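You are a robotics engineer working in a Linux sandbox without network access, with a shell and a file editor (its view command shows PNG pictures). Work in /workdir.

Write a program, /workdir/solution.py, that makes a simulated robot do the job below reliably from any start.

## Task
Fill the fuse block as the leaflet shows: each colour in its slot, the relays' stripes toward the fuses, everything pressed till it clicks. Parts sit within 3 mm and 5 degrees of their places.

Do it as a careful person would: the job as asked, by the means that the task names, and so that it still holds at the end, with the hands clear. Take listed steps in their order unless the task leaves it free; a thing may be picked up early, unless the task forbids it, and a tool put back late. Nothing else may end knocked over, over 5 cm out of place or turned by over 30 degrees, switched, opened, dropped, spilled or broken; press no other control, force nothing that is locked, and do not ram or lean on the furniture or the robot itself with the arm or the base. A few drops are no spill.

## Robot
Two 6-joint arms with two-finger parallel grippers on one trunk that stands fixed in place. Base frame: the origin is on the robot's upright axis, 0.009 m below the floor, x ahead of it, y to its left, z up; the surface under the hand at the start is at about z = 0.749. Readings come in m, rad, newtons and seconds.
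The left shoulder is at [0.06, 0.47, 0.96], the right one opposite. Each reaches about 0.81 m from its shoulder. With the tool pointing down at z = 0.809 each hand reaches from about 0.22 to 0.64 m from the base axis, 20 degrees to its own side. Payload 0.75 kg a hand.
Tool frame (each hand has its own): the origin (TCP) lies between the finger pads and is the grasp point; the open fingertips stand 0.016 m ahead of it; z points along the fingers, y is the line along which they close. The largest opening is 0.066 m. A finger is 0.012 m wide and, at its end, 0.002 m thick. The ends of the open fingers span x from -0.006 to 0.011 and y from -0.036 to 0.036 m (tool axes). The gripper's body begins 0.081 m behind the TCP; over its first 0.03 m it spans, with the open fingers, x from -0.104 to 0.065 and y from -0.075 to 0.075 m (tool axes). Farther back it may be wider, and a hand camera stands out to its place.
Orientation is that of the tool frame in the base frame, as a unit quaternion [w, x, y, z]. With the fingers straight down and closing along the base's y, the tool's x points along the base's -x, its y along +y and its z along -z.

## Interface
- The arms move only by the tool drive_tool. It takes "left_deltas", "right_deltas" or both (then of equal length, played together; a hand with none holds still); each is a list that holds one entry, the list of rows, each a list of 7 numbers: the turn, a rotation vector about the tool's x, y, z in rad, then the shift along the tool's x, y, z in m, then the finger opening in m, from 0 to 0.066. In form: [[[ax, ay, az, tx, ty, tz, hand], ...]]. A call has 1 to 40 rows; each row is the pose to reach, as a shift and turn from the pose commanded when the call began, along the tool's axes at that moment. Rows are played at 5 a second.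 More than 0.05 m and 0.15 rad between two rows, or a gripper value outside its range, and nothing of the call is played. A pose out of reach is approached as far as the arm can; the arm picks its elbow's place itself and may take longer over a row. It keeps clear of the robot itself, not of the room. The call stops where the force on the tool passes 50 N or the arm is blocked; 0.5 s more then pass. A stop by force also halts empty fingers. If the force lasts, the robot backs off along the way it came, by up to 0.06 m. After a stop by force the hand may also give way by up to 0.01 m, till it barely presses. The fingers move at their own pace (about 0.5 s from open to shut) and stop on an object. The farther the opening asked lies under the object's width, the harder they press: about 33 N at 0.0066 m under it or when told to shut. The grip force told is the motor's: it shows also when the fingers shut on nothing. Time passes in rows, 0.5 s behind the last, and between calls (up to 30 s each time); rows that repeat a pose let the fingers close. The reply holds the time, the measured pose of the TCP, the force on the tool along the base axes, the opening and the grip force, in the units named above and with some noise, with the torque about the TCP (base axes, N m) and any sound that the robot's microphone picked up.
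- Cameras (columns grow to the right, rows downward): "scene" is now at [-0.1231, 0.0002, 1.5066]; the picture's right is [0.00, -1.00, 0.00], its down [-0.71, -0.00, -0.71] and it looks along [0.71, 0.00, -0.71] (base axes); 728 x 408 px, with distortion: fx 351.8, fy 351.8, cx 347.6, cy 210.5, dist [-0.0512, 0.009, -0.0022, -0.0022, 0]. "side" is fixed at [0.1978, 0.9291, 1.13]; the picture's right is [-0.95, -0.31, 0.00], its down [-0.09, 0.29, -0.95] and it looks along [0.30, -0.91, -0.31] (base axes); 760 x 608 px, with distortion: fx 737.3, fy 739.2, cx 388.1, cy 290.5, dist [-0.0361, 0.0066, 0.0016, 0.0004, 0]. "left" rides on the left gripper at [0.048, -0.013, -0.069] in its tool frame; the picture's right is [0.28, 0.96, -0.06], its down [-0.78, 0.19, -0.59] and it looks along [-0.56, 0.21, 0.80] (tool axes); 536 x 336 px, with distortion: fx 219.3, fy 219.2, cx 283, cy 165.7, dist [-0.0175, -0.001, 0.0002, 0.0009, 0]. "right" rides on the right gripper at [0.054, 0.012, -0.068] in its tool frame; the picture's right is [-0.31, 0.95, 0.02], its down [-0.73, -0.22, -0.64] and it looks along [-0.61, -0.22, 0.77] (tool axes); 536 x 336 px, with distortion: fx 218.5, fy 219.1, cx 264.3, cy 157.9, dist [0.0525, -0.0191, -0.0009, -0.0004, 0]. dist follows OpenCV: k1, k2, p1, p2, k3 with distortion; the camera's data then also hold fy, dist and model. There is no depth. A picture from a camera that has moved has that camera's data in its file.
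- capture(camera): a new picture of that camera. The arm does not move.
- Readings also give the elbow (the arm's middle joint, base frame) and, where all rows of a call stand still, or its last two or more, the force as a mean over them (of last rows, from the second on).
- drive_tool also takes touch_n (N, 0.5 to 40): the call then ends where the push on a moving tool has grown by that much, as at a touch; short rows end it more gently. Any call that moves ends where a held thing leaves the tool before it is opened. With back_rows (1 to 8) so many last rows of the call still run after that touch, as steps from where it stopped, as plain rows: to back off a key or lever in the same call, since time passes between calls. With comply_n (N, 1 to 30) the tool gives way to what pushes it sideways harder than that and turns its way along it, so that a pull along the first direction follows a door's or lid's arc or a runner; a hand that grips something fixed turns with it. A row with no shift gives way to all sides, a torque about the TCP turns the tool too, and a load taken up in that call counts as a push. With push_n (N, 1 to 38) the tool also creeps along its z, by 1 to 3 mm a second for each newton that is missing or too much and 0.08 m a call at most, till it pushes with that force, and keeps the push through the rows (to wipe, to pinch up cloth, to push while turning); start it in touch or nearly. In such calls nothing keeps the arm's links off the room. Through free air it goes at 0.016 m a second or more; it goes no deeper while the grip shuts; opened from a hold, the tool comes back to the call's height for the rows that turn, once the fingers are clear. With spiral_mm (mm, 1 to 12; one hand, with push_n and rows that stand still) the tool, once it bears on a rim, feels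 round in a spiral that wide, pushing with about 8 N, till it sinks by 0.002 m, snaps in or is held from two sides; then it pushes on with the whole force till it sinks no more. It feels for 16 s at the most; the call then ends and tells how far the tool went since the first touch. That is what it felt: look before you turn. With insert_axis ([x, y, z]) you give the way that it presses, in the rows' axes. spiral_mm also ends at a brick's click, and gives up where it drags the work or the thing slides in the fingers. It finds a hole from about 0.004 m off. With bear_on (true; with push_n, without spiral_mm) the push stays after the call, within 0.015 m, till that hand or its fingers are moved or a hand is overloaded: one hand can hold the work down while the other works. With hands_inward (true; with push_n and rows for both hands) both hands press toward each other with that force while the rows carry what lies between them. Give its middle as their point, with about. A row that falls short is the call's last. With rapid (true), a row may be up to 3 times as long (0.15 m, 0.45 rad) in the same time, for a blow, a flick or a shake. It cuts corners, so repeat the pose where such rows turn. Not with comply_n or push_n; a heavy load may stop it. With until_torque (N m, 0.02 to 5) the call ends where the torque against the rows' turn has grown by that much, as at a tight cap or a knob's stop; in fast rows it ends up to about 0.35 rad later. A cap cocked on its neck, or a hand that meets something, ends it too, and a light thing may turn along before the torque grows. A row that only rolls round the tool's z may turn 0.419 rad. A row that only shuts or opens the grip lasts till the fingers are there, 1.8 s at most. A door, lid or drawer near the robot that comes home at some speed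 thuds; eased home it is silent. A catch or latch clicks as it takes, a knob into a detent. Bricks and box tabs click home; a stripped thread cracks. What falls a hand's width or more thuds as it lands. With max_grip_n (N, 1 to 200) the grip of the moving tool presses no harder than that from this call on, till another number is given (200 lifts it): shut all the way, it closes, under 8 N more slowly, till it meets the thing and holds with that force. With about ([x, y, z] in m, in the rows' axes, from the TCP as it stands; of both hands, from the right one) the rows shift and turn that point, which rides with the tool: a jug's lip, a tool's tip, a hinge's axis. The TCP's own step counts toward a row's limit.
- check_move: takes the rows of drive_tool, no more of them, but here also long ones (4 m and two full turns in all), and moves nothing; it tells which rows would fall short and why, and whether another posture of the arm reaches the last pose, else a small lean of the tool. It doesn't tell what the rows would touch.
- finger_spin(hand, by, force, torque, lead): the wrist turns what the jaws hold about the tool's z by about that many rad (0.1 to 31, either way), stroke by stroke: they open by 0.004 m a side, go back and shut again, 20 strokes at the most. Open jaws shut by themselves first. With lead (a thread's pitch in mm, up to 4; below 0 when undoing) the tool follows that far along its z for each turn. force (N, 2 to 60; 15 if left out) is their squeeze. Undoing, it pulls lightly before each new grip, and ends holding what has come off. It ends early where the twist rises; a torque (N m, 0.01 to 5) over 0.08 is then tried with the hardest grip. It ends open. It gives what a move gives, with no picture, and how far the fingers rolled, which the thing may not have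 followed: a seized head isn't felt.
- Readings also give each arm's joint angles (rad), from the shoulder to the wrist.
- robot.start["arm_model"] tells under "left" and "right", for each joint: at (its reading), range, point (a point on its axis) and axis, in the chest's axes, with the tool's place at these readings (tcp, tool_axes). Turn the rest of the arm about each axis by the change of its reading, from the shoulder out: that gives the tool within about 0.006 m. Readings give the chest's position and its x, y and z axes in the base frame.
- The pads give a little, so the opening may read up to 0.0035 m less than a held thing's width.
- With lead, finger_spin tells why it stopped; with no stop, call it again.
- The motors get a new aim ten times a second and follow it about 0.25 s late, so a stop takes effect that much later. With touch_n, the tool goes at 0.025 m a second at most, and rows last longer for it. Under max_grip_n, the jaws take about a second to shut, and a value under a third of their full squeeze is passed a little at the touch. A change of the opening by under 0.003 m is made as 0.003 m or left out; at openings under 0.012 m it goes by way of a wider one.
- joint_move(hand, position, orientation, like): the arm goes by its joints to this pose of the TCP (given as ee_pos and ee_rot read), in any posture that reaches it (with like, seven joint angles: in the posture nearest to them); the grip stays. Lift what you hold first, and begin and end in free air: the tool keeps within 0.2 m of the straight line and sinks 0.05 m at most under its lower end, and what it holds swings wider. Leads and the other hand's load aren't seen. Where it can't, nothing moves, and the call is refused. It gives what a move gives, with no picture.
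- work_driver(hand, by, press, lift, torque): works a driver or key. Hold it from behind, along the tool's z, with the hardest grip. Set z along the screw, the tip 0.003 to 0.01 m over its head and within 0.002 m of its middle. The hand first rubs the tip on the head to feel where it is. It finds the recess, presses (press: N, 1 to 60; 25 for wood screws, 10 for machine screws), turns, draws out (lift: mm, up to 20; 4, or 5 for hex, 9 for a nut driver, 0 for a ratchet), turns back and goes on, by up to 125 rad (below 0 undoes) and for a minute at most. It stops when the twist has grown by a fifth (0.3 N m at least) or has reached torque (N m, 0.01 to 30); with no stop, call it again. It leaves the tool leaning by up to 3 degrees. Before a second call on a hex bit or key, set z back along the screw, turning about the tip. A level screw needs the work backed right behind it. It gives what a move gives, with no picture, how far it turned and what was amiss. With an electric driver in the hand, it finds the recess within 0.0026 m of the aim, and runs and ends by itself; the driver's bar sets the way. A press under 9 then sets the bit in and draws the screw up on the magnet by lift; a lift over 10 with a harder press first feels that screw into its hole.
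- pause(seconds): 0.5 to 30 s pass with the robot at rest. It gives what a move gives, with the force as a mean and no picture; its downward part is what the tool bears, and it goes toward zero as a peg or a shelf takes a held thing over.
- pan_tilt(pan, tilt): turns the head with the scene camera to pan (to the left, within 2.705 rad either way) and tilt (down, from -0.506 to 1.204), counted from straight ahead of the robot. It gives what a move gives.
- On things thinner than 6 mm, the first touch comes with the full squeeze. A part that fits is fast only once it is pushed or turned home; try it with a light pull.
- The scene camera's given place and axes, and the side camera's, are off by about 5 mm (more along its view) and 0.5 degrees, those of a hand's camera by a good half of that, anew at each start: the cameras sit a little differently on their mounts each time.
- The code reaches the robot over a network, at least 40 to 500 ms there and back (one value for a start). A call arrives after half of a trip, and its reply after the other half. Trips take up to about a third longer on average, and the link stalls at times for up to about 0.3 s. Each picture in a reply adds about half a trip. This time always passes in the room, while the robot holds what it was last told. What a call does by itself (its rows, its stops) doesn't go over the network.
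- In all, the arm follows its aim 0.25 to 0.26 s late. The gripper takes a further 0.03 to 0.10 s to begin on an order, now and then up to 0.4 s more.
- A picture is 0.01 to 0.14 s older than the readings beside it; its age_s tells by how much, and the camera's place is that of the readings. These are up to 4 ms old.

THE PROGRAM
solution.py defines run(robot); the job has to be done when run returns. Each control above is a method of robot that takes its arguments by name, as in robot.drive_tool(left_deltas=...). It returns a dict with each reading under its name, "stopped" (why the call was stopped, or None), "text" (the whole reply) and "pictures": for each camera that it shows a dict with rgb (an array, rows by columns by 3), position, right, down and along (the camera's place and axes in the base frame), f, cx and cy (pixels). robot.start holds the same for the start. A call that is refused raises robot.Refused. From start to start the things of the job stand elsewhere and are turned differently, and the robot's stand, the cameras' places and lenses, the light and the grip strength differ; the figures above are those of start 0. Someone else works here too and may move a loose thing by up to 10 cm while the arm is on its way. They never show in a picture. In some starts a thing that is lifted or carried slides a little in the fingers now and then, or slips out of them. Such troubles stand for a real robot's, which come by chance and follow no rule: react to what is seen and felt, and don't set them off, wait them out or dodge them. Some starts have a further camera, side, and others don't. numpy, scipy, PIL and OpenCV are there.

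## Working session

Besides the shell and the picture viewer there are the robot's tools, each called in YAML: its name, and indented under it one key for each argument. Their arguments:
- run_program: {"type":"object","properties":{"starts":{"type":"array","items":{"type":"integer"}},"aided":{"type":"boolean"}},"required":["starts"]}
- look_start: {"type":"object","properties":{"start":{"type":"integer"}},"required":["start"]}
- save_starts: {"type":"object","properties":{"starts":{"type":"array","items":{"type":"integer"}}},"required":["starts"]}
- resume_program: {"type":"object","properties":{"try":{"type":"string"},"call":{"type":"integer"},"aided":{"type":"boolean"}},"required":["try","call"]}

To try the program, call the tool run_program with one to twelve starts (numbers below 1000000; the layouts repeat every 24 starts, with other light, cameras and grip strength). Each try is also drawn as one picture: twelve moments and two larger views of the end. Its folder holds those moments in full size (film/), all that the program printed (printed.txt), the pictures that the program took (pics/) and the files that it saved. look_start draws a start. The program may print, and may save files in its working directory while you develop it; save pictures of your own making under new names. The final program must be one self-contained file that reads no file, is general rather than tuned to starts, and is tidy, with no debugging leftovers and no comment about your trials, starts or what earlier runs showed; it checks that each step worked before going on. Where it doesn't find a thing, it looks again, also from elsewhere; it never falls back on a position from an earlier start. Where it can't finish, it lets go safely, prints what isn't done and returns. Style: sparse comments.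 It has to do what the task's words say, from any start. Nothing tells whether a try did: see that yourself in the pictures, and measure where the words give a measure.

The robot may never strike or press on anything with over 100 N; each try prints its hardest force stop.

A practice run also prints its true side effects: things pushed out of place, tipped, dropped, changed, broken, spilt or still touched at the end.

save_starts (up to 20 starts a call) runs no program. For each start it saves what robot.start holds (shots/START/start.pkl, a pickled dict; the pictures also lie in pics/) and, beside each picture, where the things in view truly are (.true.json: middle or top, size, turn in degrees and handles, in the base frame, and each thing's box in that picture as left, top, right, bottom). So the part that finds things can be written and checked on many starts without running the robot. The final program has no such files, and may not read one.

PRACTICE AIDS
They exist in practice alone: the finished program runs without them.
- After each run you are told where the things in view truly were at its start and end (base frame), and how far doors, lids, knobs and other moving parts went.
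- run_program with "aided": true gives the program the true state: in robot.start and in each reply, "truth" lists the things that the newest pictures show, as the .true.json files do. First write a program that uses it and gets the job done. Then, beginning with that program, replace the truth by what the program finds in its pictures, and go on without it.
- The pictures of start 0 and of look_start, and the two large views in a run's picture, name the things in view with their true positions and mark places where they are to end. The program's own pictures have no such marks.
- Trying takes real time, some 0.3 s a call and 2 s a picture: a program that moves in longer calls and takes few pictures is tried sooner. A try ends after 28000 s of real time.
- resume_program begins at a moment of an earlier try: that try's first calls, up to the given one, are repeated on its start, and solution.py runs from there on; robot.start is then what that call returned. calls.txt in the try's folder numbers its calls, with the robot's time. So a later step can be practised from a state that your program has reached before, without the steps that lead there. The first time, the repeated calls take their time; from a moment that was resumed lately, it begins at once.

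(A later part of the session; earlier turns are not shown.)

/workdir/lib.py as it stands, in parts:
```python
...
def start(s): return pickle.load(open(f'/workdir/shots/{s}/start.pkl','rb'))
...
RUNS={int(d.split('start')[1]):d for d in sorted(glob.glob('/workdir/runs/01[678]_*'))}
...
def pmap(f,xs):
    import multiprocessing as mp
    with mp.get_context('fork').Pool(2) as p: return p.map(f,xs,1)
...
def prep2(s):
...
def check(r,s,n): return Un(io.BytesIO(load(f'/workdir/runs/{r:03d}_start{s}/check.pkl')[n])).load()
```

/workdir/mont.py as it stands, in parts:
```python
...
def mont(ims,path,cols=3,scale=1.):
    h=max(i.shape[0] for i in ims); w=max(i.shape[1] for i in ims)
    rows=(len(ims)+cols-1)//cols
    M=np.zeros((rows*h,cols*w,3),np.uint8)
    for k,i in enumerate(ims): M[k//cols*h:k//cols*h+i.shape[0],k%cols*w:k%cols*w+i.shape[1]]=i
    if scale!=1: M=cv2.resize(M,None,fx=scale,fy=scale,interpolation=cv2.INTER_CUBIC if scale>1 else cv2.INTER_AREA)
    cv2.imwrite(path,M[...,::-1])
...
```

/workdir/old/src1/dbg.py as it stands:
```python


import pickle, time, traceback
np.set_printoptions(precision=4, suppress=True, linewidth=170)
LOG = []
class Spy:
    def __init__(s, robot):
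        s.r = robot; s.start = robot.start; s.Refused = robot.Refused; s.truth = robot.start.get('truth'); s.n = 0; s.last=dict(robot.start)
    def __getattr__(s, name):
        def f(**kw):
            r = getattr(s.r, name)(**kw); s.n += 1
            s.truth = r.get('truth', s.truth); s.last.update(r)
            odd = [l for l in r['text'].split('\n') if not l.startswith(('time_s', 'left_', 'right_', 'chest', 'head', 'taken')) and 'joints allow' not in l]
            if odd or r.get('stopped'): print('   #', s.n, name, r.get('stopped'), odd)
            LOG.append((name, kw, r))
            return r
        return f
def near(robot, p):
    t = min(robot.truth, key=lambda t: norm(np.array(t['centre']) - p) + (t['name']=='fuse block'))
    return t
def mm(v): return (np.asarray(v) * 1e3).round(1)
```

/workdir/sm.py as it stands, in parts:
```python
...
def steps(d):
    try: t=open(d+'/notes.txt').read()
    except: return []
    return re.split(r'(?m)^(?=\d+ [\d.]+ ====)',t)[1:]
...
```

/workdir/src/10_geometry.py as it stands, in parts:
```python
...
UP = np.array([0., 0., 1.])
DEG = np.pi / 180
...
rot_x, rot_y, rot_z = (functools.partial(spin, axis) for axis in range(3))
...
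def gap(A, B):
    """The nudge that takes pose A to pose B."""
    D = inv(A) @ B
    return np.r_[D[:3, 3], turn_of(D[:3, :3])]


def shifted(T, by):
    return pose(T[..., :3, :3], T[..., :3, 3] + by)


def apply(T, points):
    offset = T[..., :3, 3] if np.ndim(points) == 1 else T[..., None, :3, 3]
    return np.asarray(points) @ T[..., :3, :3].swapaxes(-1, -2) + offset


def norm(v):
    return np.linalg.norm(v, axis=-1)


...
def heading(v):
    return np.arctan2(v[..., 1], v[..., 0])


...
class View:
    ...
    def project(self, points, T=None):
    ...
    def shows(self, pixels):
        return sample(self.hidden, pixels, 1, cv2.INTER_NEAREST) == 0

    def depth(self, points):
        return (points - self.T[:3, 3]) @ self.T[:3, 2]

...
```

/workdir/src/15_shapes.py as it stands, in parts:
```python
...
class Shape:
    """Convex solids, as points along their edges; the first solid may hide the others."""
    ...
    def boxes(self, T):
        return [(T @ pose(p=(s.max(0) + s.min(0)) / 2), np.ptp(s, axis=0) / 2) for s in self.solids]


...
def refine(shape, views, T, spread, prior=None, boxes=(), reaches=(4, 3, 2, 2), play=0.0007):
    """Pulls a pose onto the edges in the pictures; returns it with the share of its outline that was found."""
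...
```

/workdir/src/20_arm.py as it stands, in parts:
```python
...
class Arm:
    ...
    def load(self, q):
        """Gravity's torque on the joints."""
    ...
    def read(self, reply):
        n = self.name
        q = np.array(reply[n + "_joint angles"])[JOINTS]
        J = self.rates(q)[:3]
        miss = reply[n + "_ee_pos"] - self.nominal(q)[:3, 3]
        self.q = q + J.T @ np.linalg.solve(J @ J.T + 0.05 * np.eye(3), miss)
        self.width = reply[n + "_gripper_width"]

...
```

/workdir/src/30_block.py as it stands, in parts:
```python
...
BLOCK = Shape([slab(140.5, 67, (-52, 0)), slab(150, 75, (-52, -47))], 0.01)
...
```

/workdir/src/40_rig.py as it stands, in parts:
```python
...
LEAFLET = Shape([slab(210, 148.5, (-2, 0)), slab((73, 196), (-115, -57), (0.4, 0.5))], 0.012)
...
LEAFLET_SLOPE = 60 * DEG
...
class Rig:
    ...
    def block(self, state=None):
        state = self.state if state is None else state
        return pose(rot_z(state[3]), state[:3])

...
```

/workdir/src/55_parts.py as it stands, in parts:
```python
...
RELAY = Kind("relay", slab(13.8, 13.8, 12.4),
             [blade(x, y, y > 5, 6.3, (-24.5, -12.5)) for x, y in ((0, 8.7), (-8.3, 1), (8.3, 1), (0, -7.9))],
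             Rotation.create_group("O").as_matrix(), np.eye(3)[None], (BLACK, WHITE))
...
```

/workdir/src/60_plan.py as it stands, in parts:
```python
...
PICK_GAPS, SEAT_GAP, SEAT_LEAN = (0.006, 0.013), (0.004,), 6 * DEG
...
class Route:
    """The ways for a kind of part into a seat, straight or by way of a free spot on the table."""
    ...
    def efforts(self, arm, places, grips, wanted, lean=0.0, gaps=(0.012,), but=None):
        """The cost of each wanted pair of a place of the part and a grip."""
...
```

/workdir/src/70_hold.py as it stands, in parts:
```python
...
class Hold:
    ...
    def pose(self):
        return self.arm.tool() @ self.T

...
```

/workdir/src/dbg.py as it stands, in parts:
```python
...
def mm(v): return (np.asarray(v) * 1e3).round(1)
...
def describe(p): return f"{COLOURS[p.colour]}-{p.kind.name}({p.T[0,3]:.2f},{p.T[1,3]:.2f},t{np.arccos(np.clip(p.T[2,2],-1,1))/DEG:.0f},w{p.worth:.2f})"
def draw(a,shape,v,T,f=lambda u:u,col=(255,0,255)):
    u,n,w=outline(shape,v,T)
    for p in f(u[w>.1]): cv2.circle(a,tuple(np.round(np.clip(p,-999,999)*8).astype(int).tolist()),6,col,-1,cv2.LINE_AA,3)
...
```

View /workdir/runs/020_start2/film.png

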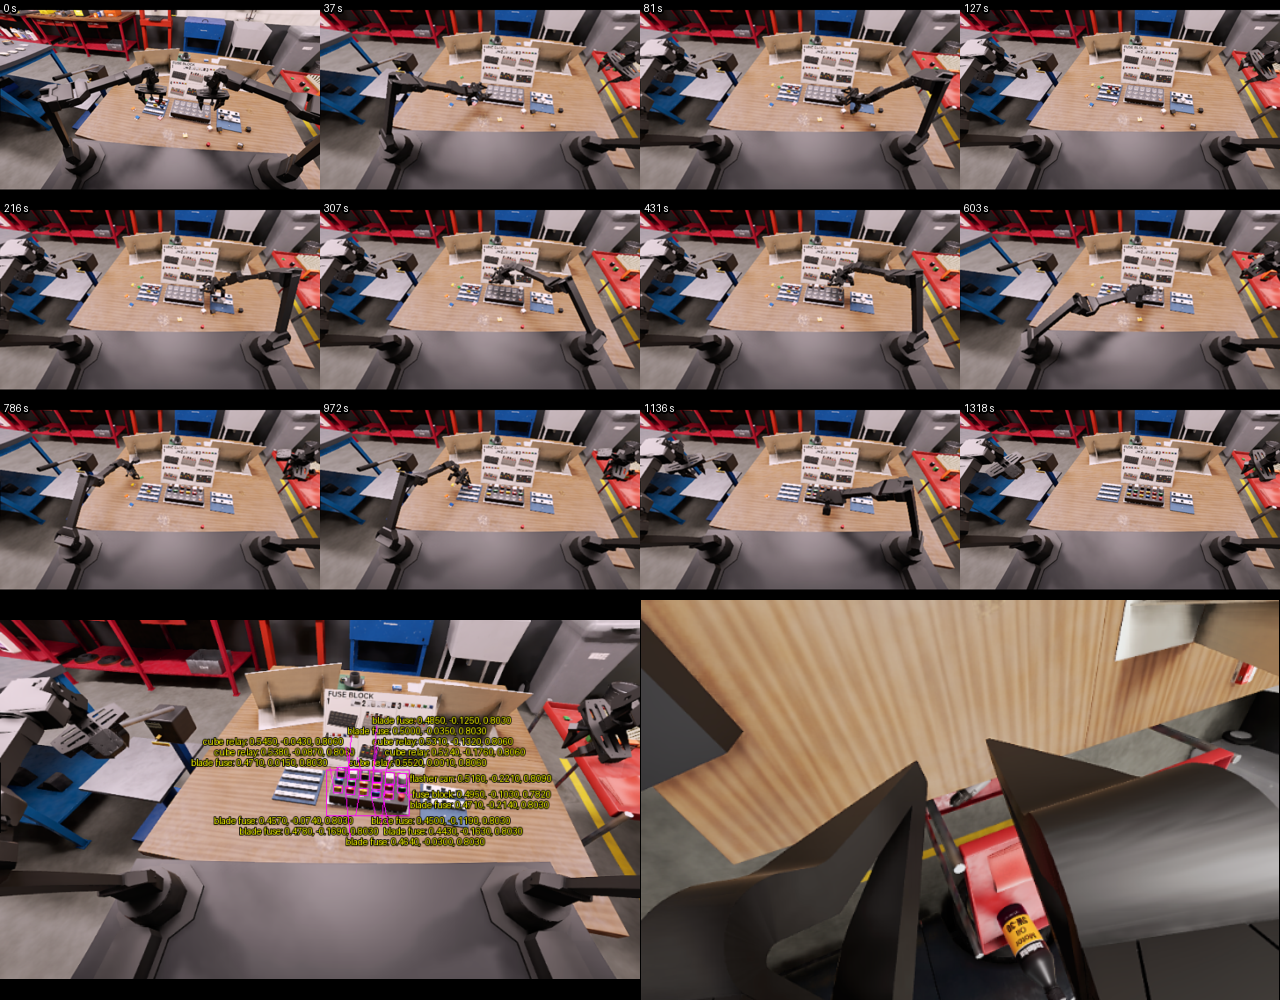

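```bash
cd /workdir && grep -h -B6 -A6 'out of reach' runs/020_start5/notes.txt | cut -c1-420 | head -40; grep -h -B3 -A3 'out of reach' runs/020_start4/notes.txt | cut -c1-420 | head -40; python3 -c "
import pickle;s=pickle.load(open('shots/0/start.pkl','rb'));print(s['arm_model']['left']['range'])"
```

```text
170 312.0     settle [ 0.6 -1.7 -0.5]
171 313.1     settle [ 0.9 -1.2 -0.1]
172 314.2     settle [ 0.9 -0.6 -0.5]
173 316.7   height -3.2 [-0.8  1. ] False
174 317.9   press 12 4.8 [-3.7, -5.2, 8.4] False
175 318.9   press 20 4.2 [10.7, 12.1, 17.9] False
176 319.8    # drive_tool ['right hand out of reach, approached as far as the arm can: row 1 (row 1: joint 2 at its end (1 is at the shoulder); short by 0.011 m and 0.017 rad)']
176 319.8   press 27 3.4 [11.9, 13.0, 21.6] False
177 320.9    # drive_tool ['heard: snap']
177 320.9   press 33 -0.7 [16.2, 17.6, 24.8] True
178 321.8 SEATED 3
180 325.0 ==== seat 4 relay white cpu 120 wall 608
180 325.0  plan 4.1 1.3 right white-relay(0.52,-0.21,t0,w0.77)
509 830.6     settle [ 0.3 -0.1 -0. ]
510 833.0   height -5.1 [ 0.2 -0.9] False
511 834.0   press 12 5.9 [4.3, -5.4, 9.8] False
512 834.8    # drive_tool ['left hand out of reach, approached as far as the arm can: row 1 (row 1: joint 2 at its end (1 is at the shoulder); short by 0.009 m and 0.017 rad)']
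512 834.8   press 20 1.2 [9.7, -16.3, 11.2] False
513 835.7   press 27 0.6 [12.1, -21.9, 18.1] False
514 836.7   press 33 -0.5 [14.8, -24.5, 24.7] False
515 837.5    # drive_tool ['left hand out of reach, approached as far as the arm can: row 1 (row 1: joint 2 at its end (1 is at the shoulder); short by 0.009 m and 0.017 rad)']
515 837.5   press 38 -6.9 [9.8, -15.0, 23.2] False
516 838.4   press 43 -8.2 [19.2, -31.5, 29.9] False
518 839.2   FAILED f97
[[-3.05433, 3.05433], [-1.81514, 1.22173], [0.0, 0.0], [0.03491, 3.10669], [-3.05433, 3.05433], [-1.8326, 2.19911], [-3.05433, 3.05433]]
```

```bash
cd /workdir && cat > t14.py <<'E'
import re,glob,sys
from sm import steps
for d in sorted(glob.glob(f'runs/{int(sys.argv[1]):03d}_*')):
    for b in steps(d):
        L=b.split('\n'); h=L[0].split()
        if h[5] not in sys.argv[2].split(','): continue
        t=[l for l in L if ' take ' in l]; P=[l.split(None,3)[3] for l in L if ' press ' in l]
        if P: print(d[-2:],h[0],h[5],' '.join(t[0].split()[4:]),'|',' '.join(f"{p.split()[0]}:{p.split()[1]}({eval(p[p.index('['):p.index(']')+1])[2]:.0f})" for p in P[:7]),P[-1].split()[-1])
E
python3 t14.py 20 can,relay,cap
```

```text
t0 102 can tilt 42 50 lean 0 [0. 0. 1.5] 30.0 43.0 | 12:6.7(12) 20:6.7(21) 27:6.2(26) 33:6.0(32) 38:-8.9(28) True
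t0 133 relay tilt 44 44 lean 0 [0. 0. 3.] 27.6 40.6 | 12:2.8(12) 20:1.8(20) 27:1.0(25) 33:-2.5(29) True
t0 163 relay tilt 45 44 lean 0 [0. 0. 3.] 27.6 40.6 | 12:7.8(9) 20:6.2(16) 27:1.3(20) True
t0 239 relay tilt 20 20 lean 0 [0. 0. 3.] 27.6 40.6 | 12:4.4(14) 20:4.0(19) 27:-0.9(24) True
t0 287 relay tilt 10 10 lean 0 [ 0. 0. -1.] 27.6 40.6 | 12:6.3(8) 20:5.0(19) 27:4.6(26) 33:-0.3(28) True
t0 400 relay tilt 52 38 lean 0 [ 0. 0. -1.] 27.6 40.6 | 12:3.7(11) 20:3.3(18) 27:3.1(27) 33:3.1(31) 38:3.1(35) 43:2.9(41) 12:2.9(9) True
t1 78 can tilt 40 50 lean 0 [0. 0. 1.5] 30.0 43.0 | 12:0.5(5) 20:-1.3(16) True
t1 102 relay tilt 28 28 lean 0 [0. 0. 3.] 27.6 40.6 | 12:5.0(8) 20:0.5(17) True
t1 149 relay tilt 52 38 lean 0 [8. 0. 7.] 27.6 40.6 | 12:5.1(12) 20:4.9(17) 27:-1.8(20) 33:-2.5(28) 38:-3.5(32) 43:-3.7(37) 12:-1.3(12) True
t1 190 relay tilt 42 41 lean 0 [0. 0. 7.] 27.6 40.6 | 12:2.6(9) 20:1.3(18) 27:-1.9(22) True
t2 80 can tilt 45 47 lean 0 [-0. 0. 1.6] 30.0 43.0 | 12:7.3(14) 20:7.3(20) 27:7.2(28) 33:7.1(35) 38:7.1(40) 43:7.1(43) 12:7.4(13) False
t2 137 can tilt 43 47 lean 0 [-0. 0. 1.6] 30.0 43.0 | 12:0.7(3) 20:-0.7(19) True
t2 164 relay tilt 28 44 lean 0 [ 0. 0. -1.] 27.6 40.6 | 12:2.8(12) 20:1.0(19) 27:-2.3(23) True
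t2 193 relay tilt 52 38 lean 0 [ 0. 0. -1.] 27.6 40.6 | 12:5.8(11) 20:3.8(17) 27:0.4(23) True
t2 221 relay tilt 20 20 lean 0 [0. 0. 3.] 27.6 40.6 | 12:4.1(12) 20:-0.9(17) True
t2 249 relay tilt 52 38 lean 0 [ 0. 0. -1.] 27.6 40.6 | 12:5.1(12) 20:4.0(19) 27:3.0(24) 33:-1.1(30) True
t2 276 relay tilt 10 10 lean 0 [0. 0. 3.] 27.6 40.6 | 12:4.9(10) 20:-0.3(16) True
t2 771 cap tilt 44 44 lean 0 [0. 0. 1.1] 22.0 35.0 | 12:4.5(5) 20:-1.6(12) True
t3 78 can tilt 42 50 lean 0 [0. 0. 1.5] 30.0 43.0 | 12:-0.4(7) 20:-1.3(20) 27:-2.1(25) 33:-10.5(25) True
t3 106 relay tilt 46 44 lean 0 [-8. 0. 7.] 27.6 40.6 | 12:5.2(10) 20:0.2(16) True
t3 219 relay tilt 30 60 lean 0 [ 0. 0. -1.] 27.6 40.6 | 12:4.9(10) 20:-0.9(17) True
t3 246 relay tilt 28 28 lean 0 [ 0. 0. -1.] 27.6 40.6 | 12:7.2(12) 20:7.1(20) 27:6.8(22) 33:6.7(30) 38:6.4(35) 43:2.5(35) 12:-5.7(8) False
t3 309 relay tilt 28 28 lean 0 [ 0. 0. -1.] 27.6 40.6 | 12:1.9(11) 20:-3.5(16) True
t3 355 relay tilt 46 44 lean 0 [ 0. 0. -1.] 27.6 40.6 | 12:7.6(14) 20:2.0(13) 27:-1.8(20) True
t3 404 relay tilt 49 41 lean 0 [ 0. 0. -1.] 27.6 40.6 | 12:5.2(11) 20:-0.0(16) True
t4 76 can tilt 36 54 lean 0 [0. 0. 1.6] 30.0 43.0 | 12:-0.5(8) True
t4 118 relay tilt 40 50 lean 0 [0. 0. 3.] 27.6 40.6 | 12:2.8(8) 20:1.0(19) True
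t4 144 relay tilt 34 34 lean 0 [ 0. 0. -1.] 27.6 40.6 | 12:4.5(8) 20:0.2(16) True
t4 186 relay tilt 20 20 lean 0 [0. 0. 3.] 27.6 40.6 | 12:1.9(7) 20:-3.2(15) True
t4 215 relay tilt 46 44 lean 0 [ 0. 0. -1.] 27.6 40.6 | 12:-0.2(8) 20:-2.7(18) True
t4 351 relay tilt 20 20 lean 0 [0. 0. 3.] 27.6 40.6 | 12:3.8(10) 20:-0.1(16) True
t5 123 can tilt 45 47 lean 0 [0. 0. 1.6] 30.0 43.0 | 12:-0.2(12) 20:-0.5(20) 27:-0.7(25) 33:-2.0(29) True
t5 152 relay tilt 38 38 lean 0 [0. 4. 7.] 27.6 40.6 | 12:4.8(8) 20:4.2(18) 27:3.4(22) 33:-0.7(25) True
t5 555 relay tilt 34 34 lean 0 [-0. 0. -1.] 27.6 40.6 | 12:6.5(8) 20:4.8(17) 27:-0.1(22) True
t5 606 relay tilt 52 38 lean 0 [ 0. 0. -1.] 27.6 40.6 | 12:6.5(10) 20:4.0(16) 27:2.5(24) 33:-2.3(26) True
t7 76 can tilt 51 47 lean 0 [-2.6 1.5 1.6] 30.0 43.0 | 12:6.8(11) 20:6.7(20) 27:6.7(25) 33:-12.5(28) 38:-12.4(37) 43:-12.4(40) False
t7 381 relay tilt 20 20 lean 0 [ 0. 0. -1.] 27.6 40.6 | 12:6.2(8) 20:5.5(17) 27:4.7(24) 33:0.3(25) True
t7 412 relay tilt 20 20 lean 0 [0. 0. 3.] 27.6 40.6 | 12:6.4(9) 20:4.1(17) 27:3.5(23) 33:-0.9(26) True
t7 464 relay tilt 10 10 lean 0 [ 0. 0. -1.] 27.6 40.6 | 12:6.3(8) 20:3.4(15) 27:2.2(23) 33:-2.5(25) True
```

```bash
cd /workdir && awk '$1>=132 && $1<=165 || $1>=246 && $1<=285' runs/020_start3/notes.txt | cut -c1-200; ls runs/020_start3/pics | grep png | sed -n '48,60p;76,90p' | tr '\n' ' '; grep -h '#' runs/020_*/notes.txt | cut -d'#' -f2 | cut -c1-80 | sort | uniq -c
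```

```text
132 251.2 ==== seat 1 relay white cpu 105 wall 560
132 251.2  plan 21.7 0.6 left white-relay(0.49,0.26,t0,w0.78)
139 265.2  inspect left 3 white-relay(0.49,0.26,t0,w0.78) -> white-relay(0.49,0.26,t1,w0.85) [-0.1 -0.2  1.8] 0.29 f14 f15 f16
139 265.2  plan 21.7 0.6 left white-relay(0.49,0.26,t1,w0.85)
139 265.2  take 0.6 tilt 28 28 lean 0 [ 0.  0. -1.] 27.6 40.6
141 271.6   hover 0.56 [1.9 0.6 7.2] f17
142 273.3     settle [1.2 0.8 2.5]
143 274.4     settle [ 0.5 -0.4  1.1]
144 276.7     settle [-0.6  1.   0.2]
145 277.8   shut -0.6 [ 0.9 -0.2 -0.7  0.4  0.   4.4]
147 279.9     wide 0.39 0.66 [ 0.5  5.2 -0.1  0.5  1.1 -5. ]
147 279.9   held 0.66 [4.5 0.5 2.5] [-0.1  0.   0.3] f18
149 282.7     stripes [-0.6  -0.51 -0.63 -0.51]
149 282.7   held 0.72 [ 0.1 -0.6 -0.2] [-0.  0. -0.] f19
149 282.7   block 9 2.2 [ 0.2 -0.1  0.   0.6]
151 285.0     stripes [-0.62 -0.51 -0.63 -0.51]
151 285.0   held 0.56 [ 2.3 -0.7 -2.8] [-0.  0. -0.] f20
151 285.0   block 6 1.3 [ 0.1 -0.1 -0.  -1. ]
152 286.8     settle [-2.5  1.2 -7.5]
153 287.9     settle [-2.2  1.7 -5.4]
154 289.0     settle [ 0.2  0.5 -3.9]
155 292.6   height 10.9 [4.  5.3] False
156 297.3   height 11.1 [5.1 4.3] False
157 302.0   height 11.1 [6.6 4.3] False
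158 306.8   height 11.1 [5.3 2.8] False
159 306.8   FAILED f21
161 308.1     stripes [-0.52 -0.27 -0.63 -0.27]
161 308.1   held 0.67 [ 1.3 -1.1 -1.8] [ 0.   0.  -0.1] f22
161 308.1   block 7 3.9 [-0.2  0.1  0.  -0. ]
162 310.0     settle [-1.3  2.8 -9.1]
163 311.1     settle [ 0.9 -0.4 -6.8]
164 312.2     settle [-0.9  1.3 -4.6]
165 316.2   height 13.0 [3.9 5.9] False
246 489.2 ==== seat 0 relay black cpu 133 wall 954
246 489.2  plan 5.4 0.8 left black-relay(0.52,0.32,t0,w0.61)
252 499.3  inspect left 3 black-relay(0.52,0.32,t0,w0.61) -> black-relay(0.52,0.32,t0,w0.86) [-1.9 -0.   6.5] 0.27 f43 f44 f45
252 499.3  plan 5.4 0.5 left black-relay(0.52,0.32,t0,w0.86)
252 499.3  take 0.5 tilt 28 28 lean 0 [ 0.  0. -1.] 27.6 40.6
254 503.5   hover 0.72 [-0.2  0.1 -1.3] f46
255 505.3     settle [ 0.6 -0.3  1.3]
256 507.3     settle [-1.7  0.4 -0.7]
257 508.4     settle [-0.1  0.8  1. ]
258 509.5   shut -0.6 [ 0.6 -0.1  0.2 -6.6 -4.9 -1.3]
260 511.6   held 0.73 [-0.6  0.4 -0. ] [-0.  0.  0.] f47
262 518.9   held 0.83 [-0.3  0.4  0.2] [-0.  0.  0.] f48
262 518.9   block 7 0.9 [-0.1 -0.   0.   0.1]
264 521.1   held 0.85 [-0.  0.  0.] [-0.  0.  0.] f49
264 521.1   block 5 1.2 [-0.   0.2 -0.  -1.1]
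265 522.8     settle [ 1.4 -0.5  3. ]
266 523.9     settle [-0.2  1.9 -1.3]
267 525.2     settle [-0.3  0.3  0.2]
268 527.7   height -4.4 [-1.2  2. ] False
269 528.8   press 12 7.2 [-2.5, 2.2, 12.1] False
270 529.9   press 20 7.1 [0.9, 0.9, 19.9] False
271 531.1   press 27 6.8 [7.4, -7.3, 22.4] False
272 532.2   press 33 6.7 [9.5, -7.3, 29.9] False
273 533.3   press 38 6.4 [-0.5, 2.0, 35.2] False
274 534.5   press 43 2.5 [1.7, 0.6, 34.9] False
276 535.6   FAILED f50
278 537.6     wide 0.45 0.74 [-0.8  4.8  0.3  2.5 -1.2  0.8]
278 537.6     stripes [-0.63 -0.45 -0.58 -0.45]
278 537.6   held 0.74 [ 4.4 -0.8  2. ] [-0.   0.1 -0.1] f51
278 537.6   block 6 2.8 [-0.   0.  -0.   0.1]
279 539.7     settle [ 0.2 -0.5 -0.5]
280 542.2   height -4.6 [0.6 1.9] False
281 543.3   press 12 -5.7 [0.1, 0.3, 7.6] False
282 544.4   press 20 -6.1 [5.1, -4.3, 18.9] False
283 545.5   press 27 -6.3 [-1.2, 1.7, 24.2] False
284 546.6   press 33 -6.4 [5.5, -3.6, 29.4] False
285 547.7   press 38 -6.7 [6.6, -6.3, 32.6] False
134_right.png 136_right.png 138_right.png 144_right.png 146_right.png 149_right.png 162_left.png 164_left.png 166_left.png 169_left.png 175_left.png 177_left.png 179_left.png 258_left.png 261_left.png 263_left.png 265_left.png 271_left.png 273_left.png 275_left.png 286_left.png 288_left.png 290_left.png 293_left.png 299_left.png 301_left.png 303_left.png 316_left.png      81  drive_tool ['heard: snap']
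      2  drive_tool ['left hand out of reach, approached as far as the arm can: row 1 (r
      1  drive_tool ['right hand out of reach, approached as far as the arm can: row 1 (
      1  drive_tool ['stopped in row 4 (right hand): the held thing left the tool; the c
```

```bash
cd /workdir && cat mont.py; python3 -c "
from mont import mont
import cv2,glob
fs=[f'runs/020_start3/pics/{n}_left.png' for n in (162,164,166,169,175,179)]
mont([cv2.imread(f)[:,:,::-1] for f in fs],'v/a.png',3)"; ls runs/020_start3/pics | grep png | tr '\n' ' ' | sed 's/.png//g' | cut -c600-1500
```

```text
import sys,pickle,cv2,numpy as np
def mont(ims,path,cols=3,scale=1.):
    h=max(i.shape[0] for i in ims); w=max(i.shape[1] for i in ims)
    rows=(len(ims)+cols-1)//cols
    M=np.zeros((rows*h,cols*w,3),np.uint8)
    for k,i in enumerate(ims): M[k//cols*h:k//cols*h+i.shape[0],k%cols*w:k%cols*w+i.shape[1]]=i
    if scale!=1: M=cv2.resize(M,None,fx=scale,fy=scale,interpolation=cv2.INTER_CUBIC if scale>1 else cv2.INTER_AREA)
    cv2.imwrite(path,M[...,::-1])
if __name__=='__main__':
    L=pickle.load(open(sys.argv[1]+'/log.pkl','rb'))
    idx=eval(sys.argv[2]); ims=[]
    for i in idx:
        if 0<i<=len(L):
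            for c,p in L[i-1][2]['pictures'].items():
                a=p['rgb'].copy(); cv2.putText(a,f'{i} {c}',(5,15),0,.5,(255,0,255),1); ims.append(a)
    mont(ims,'v/a.png',int(sys.argv[3]),float(sys.argv[4]))
ft 202_left 211_left 221_left 223_left 225_left 228_left 230_left 234_right 236_right 238_right 240_right 249_right 258_left 261_left 263_left 265_left 271_left 273_left 275_left 286_left 288_left 290_left 293_left 299_left 301_left 303_left 316_left 318_left 328_left 330_left 343_left 352_left 354_left 356_left 359_left 365_left 367_left 369_left 381_left 383_left 385_left 387_left 393_left 402_right 404_right 406_right 408_right 415_right 417_right 420_right 430_right 432_right 434_right 436_right 444_right 452_right 454_right 456_right 458_right 464_right 466_right 468_right 479_right 481_right 483_right 485_right 492_right 494_right 496_right 510_left 512_left 514_left 516_left 523_left 526_left 528_left 540_left 542_left 544_left 546_left 553_left 556_left 558_left 570_right 572_right 574_right 576_right 583_right 586_right 588_right 600_right 602_right 604_right 
```

View /workdir/v/a.png

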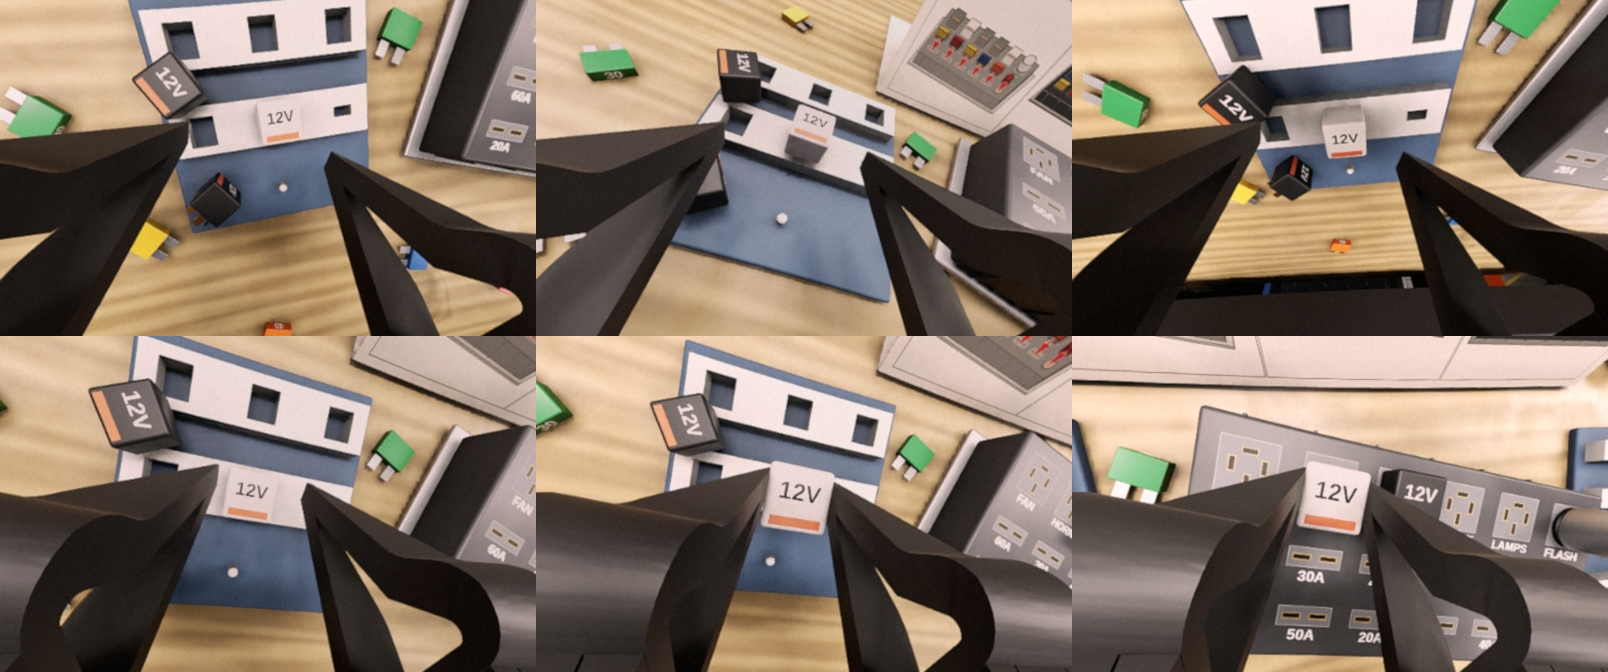

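```bash
cd /workdir && cat > t15.py <<'E'
exec(open('lib.py').read())
job=check(20,1,514); rig=job.rig
r=Route(rig,RELAY,0); p=rig.parts[-1]; print(describe(p),p.T, rig.state[:4])
pl,on=r.stopovers; print(pl[0,:3,3]); print(on.reshape(5,-1).round(1))
for arm in rig.arms:
    f=r.finish[arm]; g=r.grips; k=np.isfinite(f); print(arm.name,k.sum(),sorted({tuple((g.poses[i,:3,2]).round(1).tolist()) for i in np.flatnonzero(f<5)}))
    take=r.efforts(arm,p.T[None],g,True,22*DEG,PICK_GAPS,p)[0]; print(' take',sorted({tuple((g.poses[i,:3,2]).round(1).tolist()) for i in np.flatnonzero(take<5)}))
E
python3 t15.py
```

```text
black-relay(0.27,0.00,t90,w0.93) [[ 0.     -0.1736 -0.9848  0.27  ]
 [-0.      0.9848 -0.1736  0.    ]
 [ 1.      0.      0.      0.7444]
 [ 0.      0.      0.      1.    ]] [ 0.463   0.0216  0.7826 -1.9085]
[ 0.27   -0.08    0.7444]
[[34.4 35.5 36.7 37.1 37.4 37.6 37.3 36.  35.9 34.2 33.6 32.2 31.6 31.2 31.4 31.6 32.2 33.9]
 [34.2 35.6 36.4 37.4 37.2 37.2 37.2 36.4 35.5 34.8 33.5 32.9 31.8 31.6 31.6 31.5 32.9 33.5]
 [34.4 35.8 36.4 37.5 37.2 37.9  5.2  4.7  5.2 34.2 33.  32.5 32.1 32.  31.3 32.  32.8 33.4]
 [34.1 36.  36.3 37.5 37.2 37.6  5.7  4.8  5.1 34.4 33.2 32.9 32.1 31.7 31.6 31.8 32.8 33.8]
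 [ 6.3  6.3  6.3  6.3  6.3  5.8  5.1  4.9  5.   6.3  5.8  5.   5.   6.3  6.3  6.3  6.5  6.3]]
left 721 [(-0.3, 0.0, -0.9), (-0.2, 0.0, -1.0), (0.0, 0.0, -1.0), (0.0, 0.2, -1.0), (0.0, 0.3, -0.9), (0.0, 0.5, -0.9), (0.0, 0.6, -0.8), (0.0, 0.7, -0.8), (0.0, 0.7, -0.7), (0.0, 0.8, -0.6), (0.0, 0.9, -0.5), (0.2, 0.0, -1.0), (0.3, 0.0, -0.9), (0.5, 0.0, -0.9), (0.6, 0.0, -0.8), (0.7, 0.0, -0.8), (0.7, 0.0, -0.7), (0.8, 0.0, -0.6), (0.9, 0.0, -0.5)]
 take [(-1.0, 0.0, -0.0), (-1.0, 0.0, 0.2), (-0.9, 0.0, 0.3), (-0.9, 0.0, 0.5), (-0.8, 0.0, 0.6), (-0.7, 0.0, 0.7), (-0.6, 0.0, 0.8)]
right 0 []
 take [(-1.0, 0.0, -0.0), (-1.0, 0.0, 0.2), (-0.9, 0.0, 0.3), (-0.9, 0.0, 0.5)]
```

```bash
cd /workdir && grep -H ' wide' runs/020_*/notes.txt | awk '$5>$4+0.2' | cut -c15-120; cat > t16.py <<'E'
exec(open('lib.py').read())
ims=[]
for s in (1,4,21,22):
    D,rig=prep2(s); vs=D['survey']+D['cal']+D['leaf']+[D['scene']]
    T,share=refine(LEAFLET,vs,rig.leaflet,[0.02,0.02,0.004,0.02,0.02,0.1],boxes=BLOCK.boxes(rig.block()),reaches=(10,6,4,3,2),play=.001)
    print(s,share,mm(gap(rig.leaflet,T)),mm(T[2,3]-rig.table),np.arccos(T[2,2])/DEG)
    for c in ([-.21,-.1,0],[.21,-.1,0]):
        p=apply(T,np.array(c)); v=min(vs[:-1],key=lambda v:norm(v.project(p)-[268,90])+200*norm(v.T[:3,3]-p))
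        im=v.rgb.copy(); draw(im,LEAFLET,v,T); draw(im,LEAFLET,v,rig.leaflet,col=(0,255,0)); ims.append(im[:230])
mont(ims[:9],'v/a.png',3)
E
python3 t16.py
```

```text
0/notes.txt:680 1150.1     wide 0.44 0.81 [-0.  -7.6  1.7 -0.7 -1.7  1.2]
1/notes.txt:661 1241.0     wide 0.29 0.79 [ 0.3  1.7 -2.   8.4  0.7  1.8]
3/notes.txt:147 279.9     wide 0.39 0.66 [ 0.5  5.2 -0.1  0.5  1.1 -5. ]
3/notes.txt:278 537.6     wide 0.45 0.74 [-0.8  4.8  0.3  2.5 -1.2  0.8]
4/notes.txt:520 840.9     wide 0.39 0.66 [-0.1 -8.7  1.8 45.5  5.7  9.7]
4/notes.txt:740 1291.7     wide 0.39 0.91 [ 0.1  0.3 -2.8 36.3 -2.8 -3.8]
5/notes.txt:550 1113.4     wide 0.51 0.87 [ 1.6 -0.6  0.5  1.   0.1  3.6]
1 0.7826283885155365 [ 1.8  1.2  3.  14.4 -8.6  4.6] 136.6 59.58427207549944
4 0.7396866302554956 [-2.9  0.4  1.9 42.6 16.5  5. ] 133.1 61.427034175819315
21 0.7866227236177062 [-1.6  2.3 -2.  -1.3 14.3  3.3] 140.3 59.33838590083334
22 0.7150564613176322 [ 0.2 -1.9 -4.  15.8  1.4  9.4] 143.9 59.66725916203159
```

View /workdir/v/a.png

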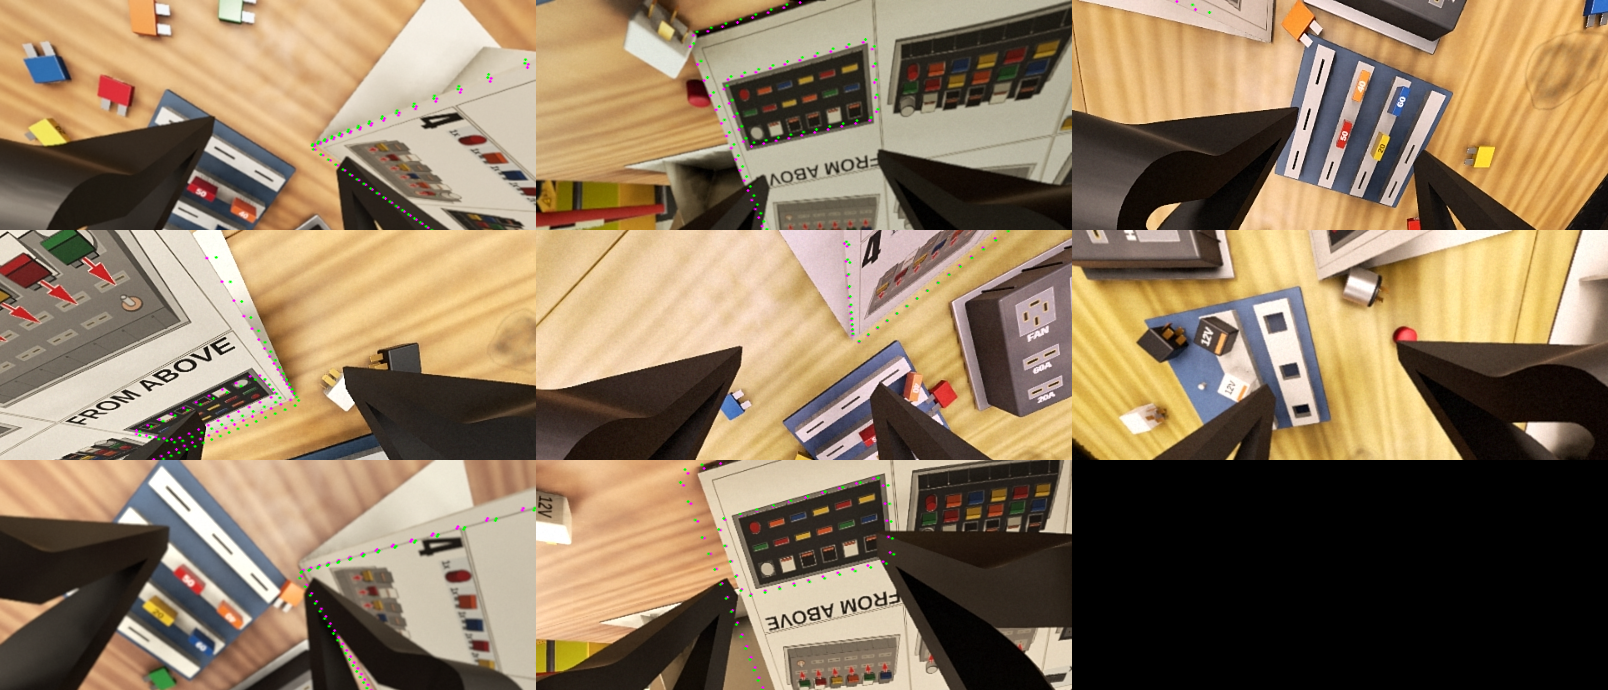

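```bash
cd /workdir && cat > t16.py <<'E'
exec(open('lib.py').read())
def one(s):
    D,rig=prep2(s); vs=D['survey']+D['leaf']; o=[]
    vs=[v for v in vs if (v.shows(v.project(apply(rig.leaflet,LEAFLET.points)))&(v.depth(apply(rig.leaflet,LEAFLET.points))>.03)).sum()>8]+[D['scene']]
    for k in np.arange(.92,1.09,.02):
        sh=Shape([x*k for x in LEAFLET.solids],.012)
        T,share=refine(sh,vs,shifted(rig.leaflet,UP*.14*(k-1)),[0.02,0.02,0.01,0.02,0.02,0.1],boxes=BLOCK.boxes(rig.block()),reaches=(14,10,6,4,3,2),play=.0007)
        o.append((round(share,2),round(k,2),mm(gap(rig.leaflet,T)),mm(T[2,3]-rig.table)/k,round(np.arccos(T[2,2])/DEG,1)))
    print(s,*max(o),[float(x[0]) for x in o],T[:2,3].round(2),round(heading(T[:3,0])/DEG))
pmap(one,[0,1,4,6,9,12,21,22])
E
python3 t16.py
```

```text
0 0.76 1.0 [-3.   0.7 -4.  30.2  1.8  6.4] 137.5 60.4 [0.62, 0.56, 0.68, 0.72, 0.76, 0.64, 0.58, 0.45, 0.46] [0.71 0.02] -88
1 0.81 1.0 [ 3.   0.7  0.7 26.1 -8.5  5.1] 134.9 60.3 [0.59, 0.62, 0.63, 0.66, 0.81, 0.74, 0.64, 0.5, 0.46] [ 0.73 -0.01] -93
4 0.75 1.0 [-2.8  1.6  2.4 48.6 20.1  0.1] 134.4 61.8 [0.54, 0.62, 0.54, 0.67, 0.75, 0.65, 0.47, 0.41, 0.39] [ 0.72 -0.08] -98
6 0.55 1.0 [ -1.   -1.1  -8.9   8.  -38.5 -13.7] 122.6 58.8 [0.34, 0.43, 0.46, 0.54, 0.55, 0.39, 0.3, 0.32, 0.4] [ 0.72 -0.06] -93
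9 0.82 1.0 [-3.3  5.8 -3.8 22.8 23.1 -2.3] 140.1 60.2 [0.62, 0.58, 0.72, 0.71, 0.82, 0.67, 0.56, 0.48, 0.34] [ 0.75 -0.1 ] -95
12 0.72 1.0 [ 0.5  6.9  0.4 19.4 18.1 -7.8] 140.2 59.8 [0.56, 0.56, 0.58, 0.68, 0.72, 0.67, 0.48, 0.42, 0.42] [0.72 0.05] -85
21 0.87 1.0 [ 0.1  0.6 -5.4 20.7 15.7  6.4] 137.1 60.6 [0.54, 0.59, 0.65, 0.76, 0.87, 0.7, 0.54, 0.46, 0.42] [0.69 0.07] -101
22 0.73 1.0 [  0.5  -1.8  -6.2 -13.9  15.    5.7] 142.8 58.0 [0.53, 0.58, 0.64, 0.69, 0.73, 0.57, 0.47, 0.43, 0.36] [0.75 0.02] -96
```

```bash
cd /workdir && cat > t17.py <<'E'
exec(open('lib.py').read())
def one(s):
    D,rig=prep2(s); ps=[p for p in load(f'cache/parts{s}.pkl')[:18] if p.worth>.7 and abs(p.T[2,2])<.03]
    o=sorted((round(p.T[1,3],2),round(p.T[0,3],2),(apply(p.T,p.kind.shape.corners)[:,2].min()-rig.table)*1e3) for p in ps)
    vs=D['survey']+D['leaf']
    vs=[v for v in vs if (v.shows(v.project(apply(rig.leaflet,LEAFLET.points)))&(v.depth(apply(rig.leaflet,LEAFLET.points))>.03)).sum()>8]+[D['scene']]
    r=[]
    for h in (.131,.134,.137,.140,.143):
        T0=pose(rot_z(heading(rig.leaflet[:3,0]))@rot_x(LEAFLET_SLOPE),[*rig.leaflet[:2,3],rig.table+h])
        r.append(round(refine(LEAFLET,vs,T0,[.02,.02,1e-5,1e-5,1e-5,.1],boxes=BLOCK.boxes(rig.block()),reaches=(10,6,4,3,2),play=.0005)[1],2))
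    print(s,np.array(r),' '.join(f'{x[2]:.0f}' for x in o if x[2]<12))
pmap(one,sorted(RUNS))
E
python3 t17.py
```

```text
0 [0.6  0.75 0.77 0.78 0.79] -2 1 1 -0 0 1 -1
1 [0.77 0.77 0.82 0.79 0.75] -1 -1 0 1 -1 -2 -1 -1 -1 -2 -1
2 [0.23 0.34 0.42 0.48 0.51] -1 -0 1 1 0 -1
3 [0.65 0.77 0.8  0.74 0.76] 0 0 -0 0 8 -1 -1
4 [0.73 0.7  0.76 0.8  0.75] -1 2 -1 -0 1 -2 -1 -1 -1
5 [0.76 0.85 0.85 0.83 0.81] -1 7 -1 1 0 -1 0
6 [0.44 0.34 0.34 0.4  0.36] -3 -0 0
7 [0.63 0.69 0.8  0.77 0.73] 1 0 -0 2 7 0 9 -1
8 [0.74 0.78 0.77 0.76 0.68] -1 8 -1 9 -1
9 [0.61 0.71 0.78 0.74 0.75] 6 -0 -1 -2 -0 -0
11 [0.82 0.84 0.8  0.85 0.77] -1 -1 0 -2 1 0 -1
12 [0.68 0.63 0.69 0.71 0.64] 1 -1 -1 0 0 -0 8 1 -1 -1
13 [0.41 0.47 0.61 0.56 0.56] -2 -1 -1 -0 -3 -0 1 1 1
14 [0.67 0.75 0.75 0.64 0.61] -2 -1 9 -0 2 -0 0 0
15 [0.41 0.45 0.5  0.51 0.59] -2 1 0 -2 -1 0 0
16 [0.74 0.77 0.76 0.75 0.72] -1 0 0 0 -1 1 -1 1
17 [0.49 0.55 0.64 0.65 0.65] 1 -2 0 -1 -0 0 -0 -1
18 [0.8  0.82 0.8  0.83 0.79] 1 -2 6 0 -0 -1 -1
19 [0.39 0.54 0.55 0.64 0.64] -2 -0 0 -0 6 -1 0 0
20 [0.67 0.73 0.75 0.8  0.79] -1 -0 -1 -0 0 0
21 [0.66 0.72 0.82 0.81 0.77] -1 7 -0 -1 -1 1
22 [0.55 0.61 0.65 0.7  0.69] -2 -1 8 -2 2 3
23 [0.76 0.82 0.85 0.83 0.76] 9 -2 -0 1 0 0
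34 [0.71 0.76 0.78 0.78 0.74] -1 1 -1 0
```

```bash
cd /workdir && python3 -c "
from mont import mont
import cv2,glob
fs=sorted(glob.glob('shots/*/pics/*side.png'))[:2]; print(fs)
mont([cv2.imread(f)[100:480,:,::-1] for f in fs],'v/a.png',2)"
```

```text
['shots/0/pics/000_side.png', 'shots/1/pics/000_side.png']
```

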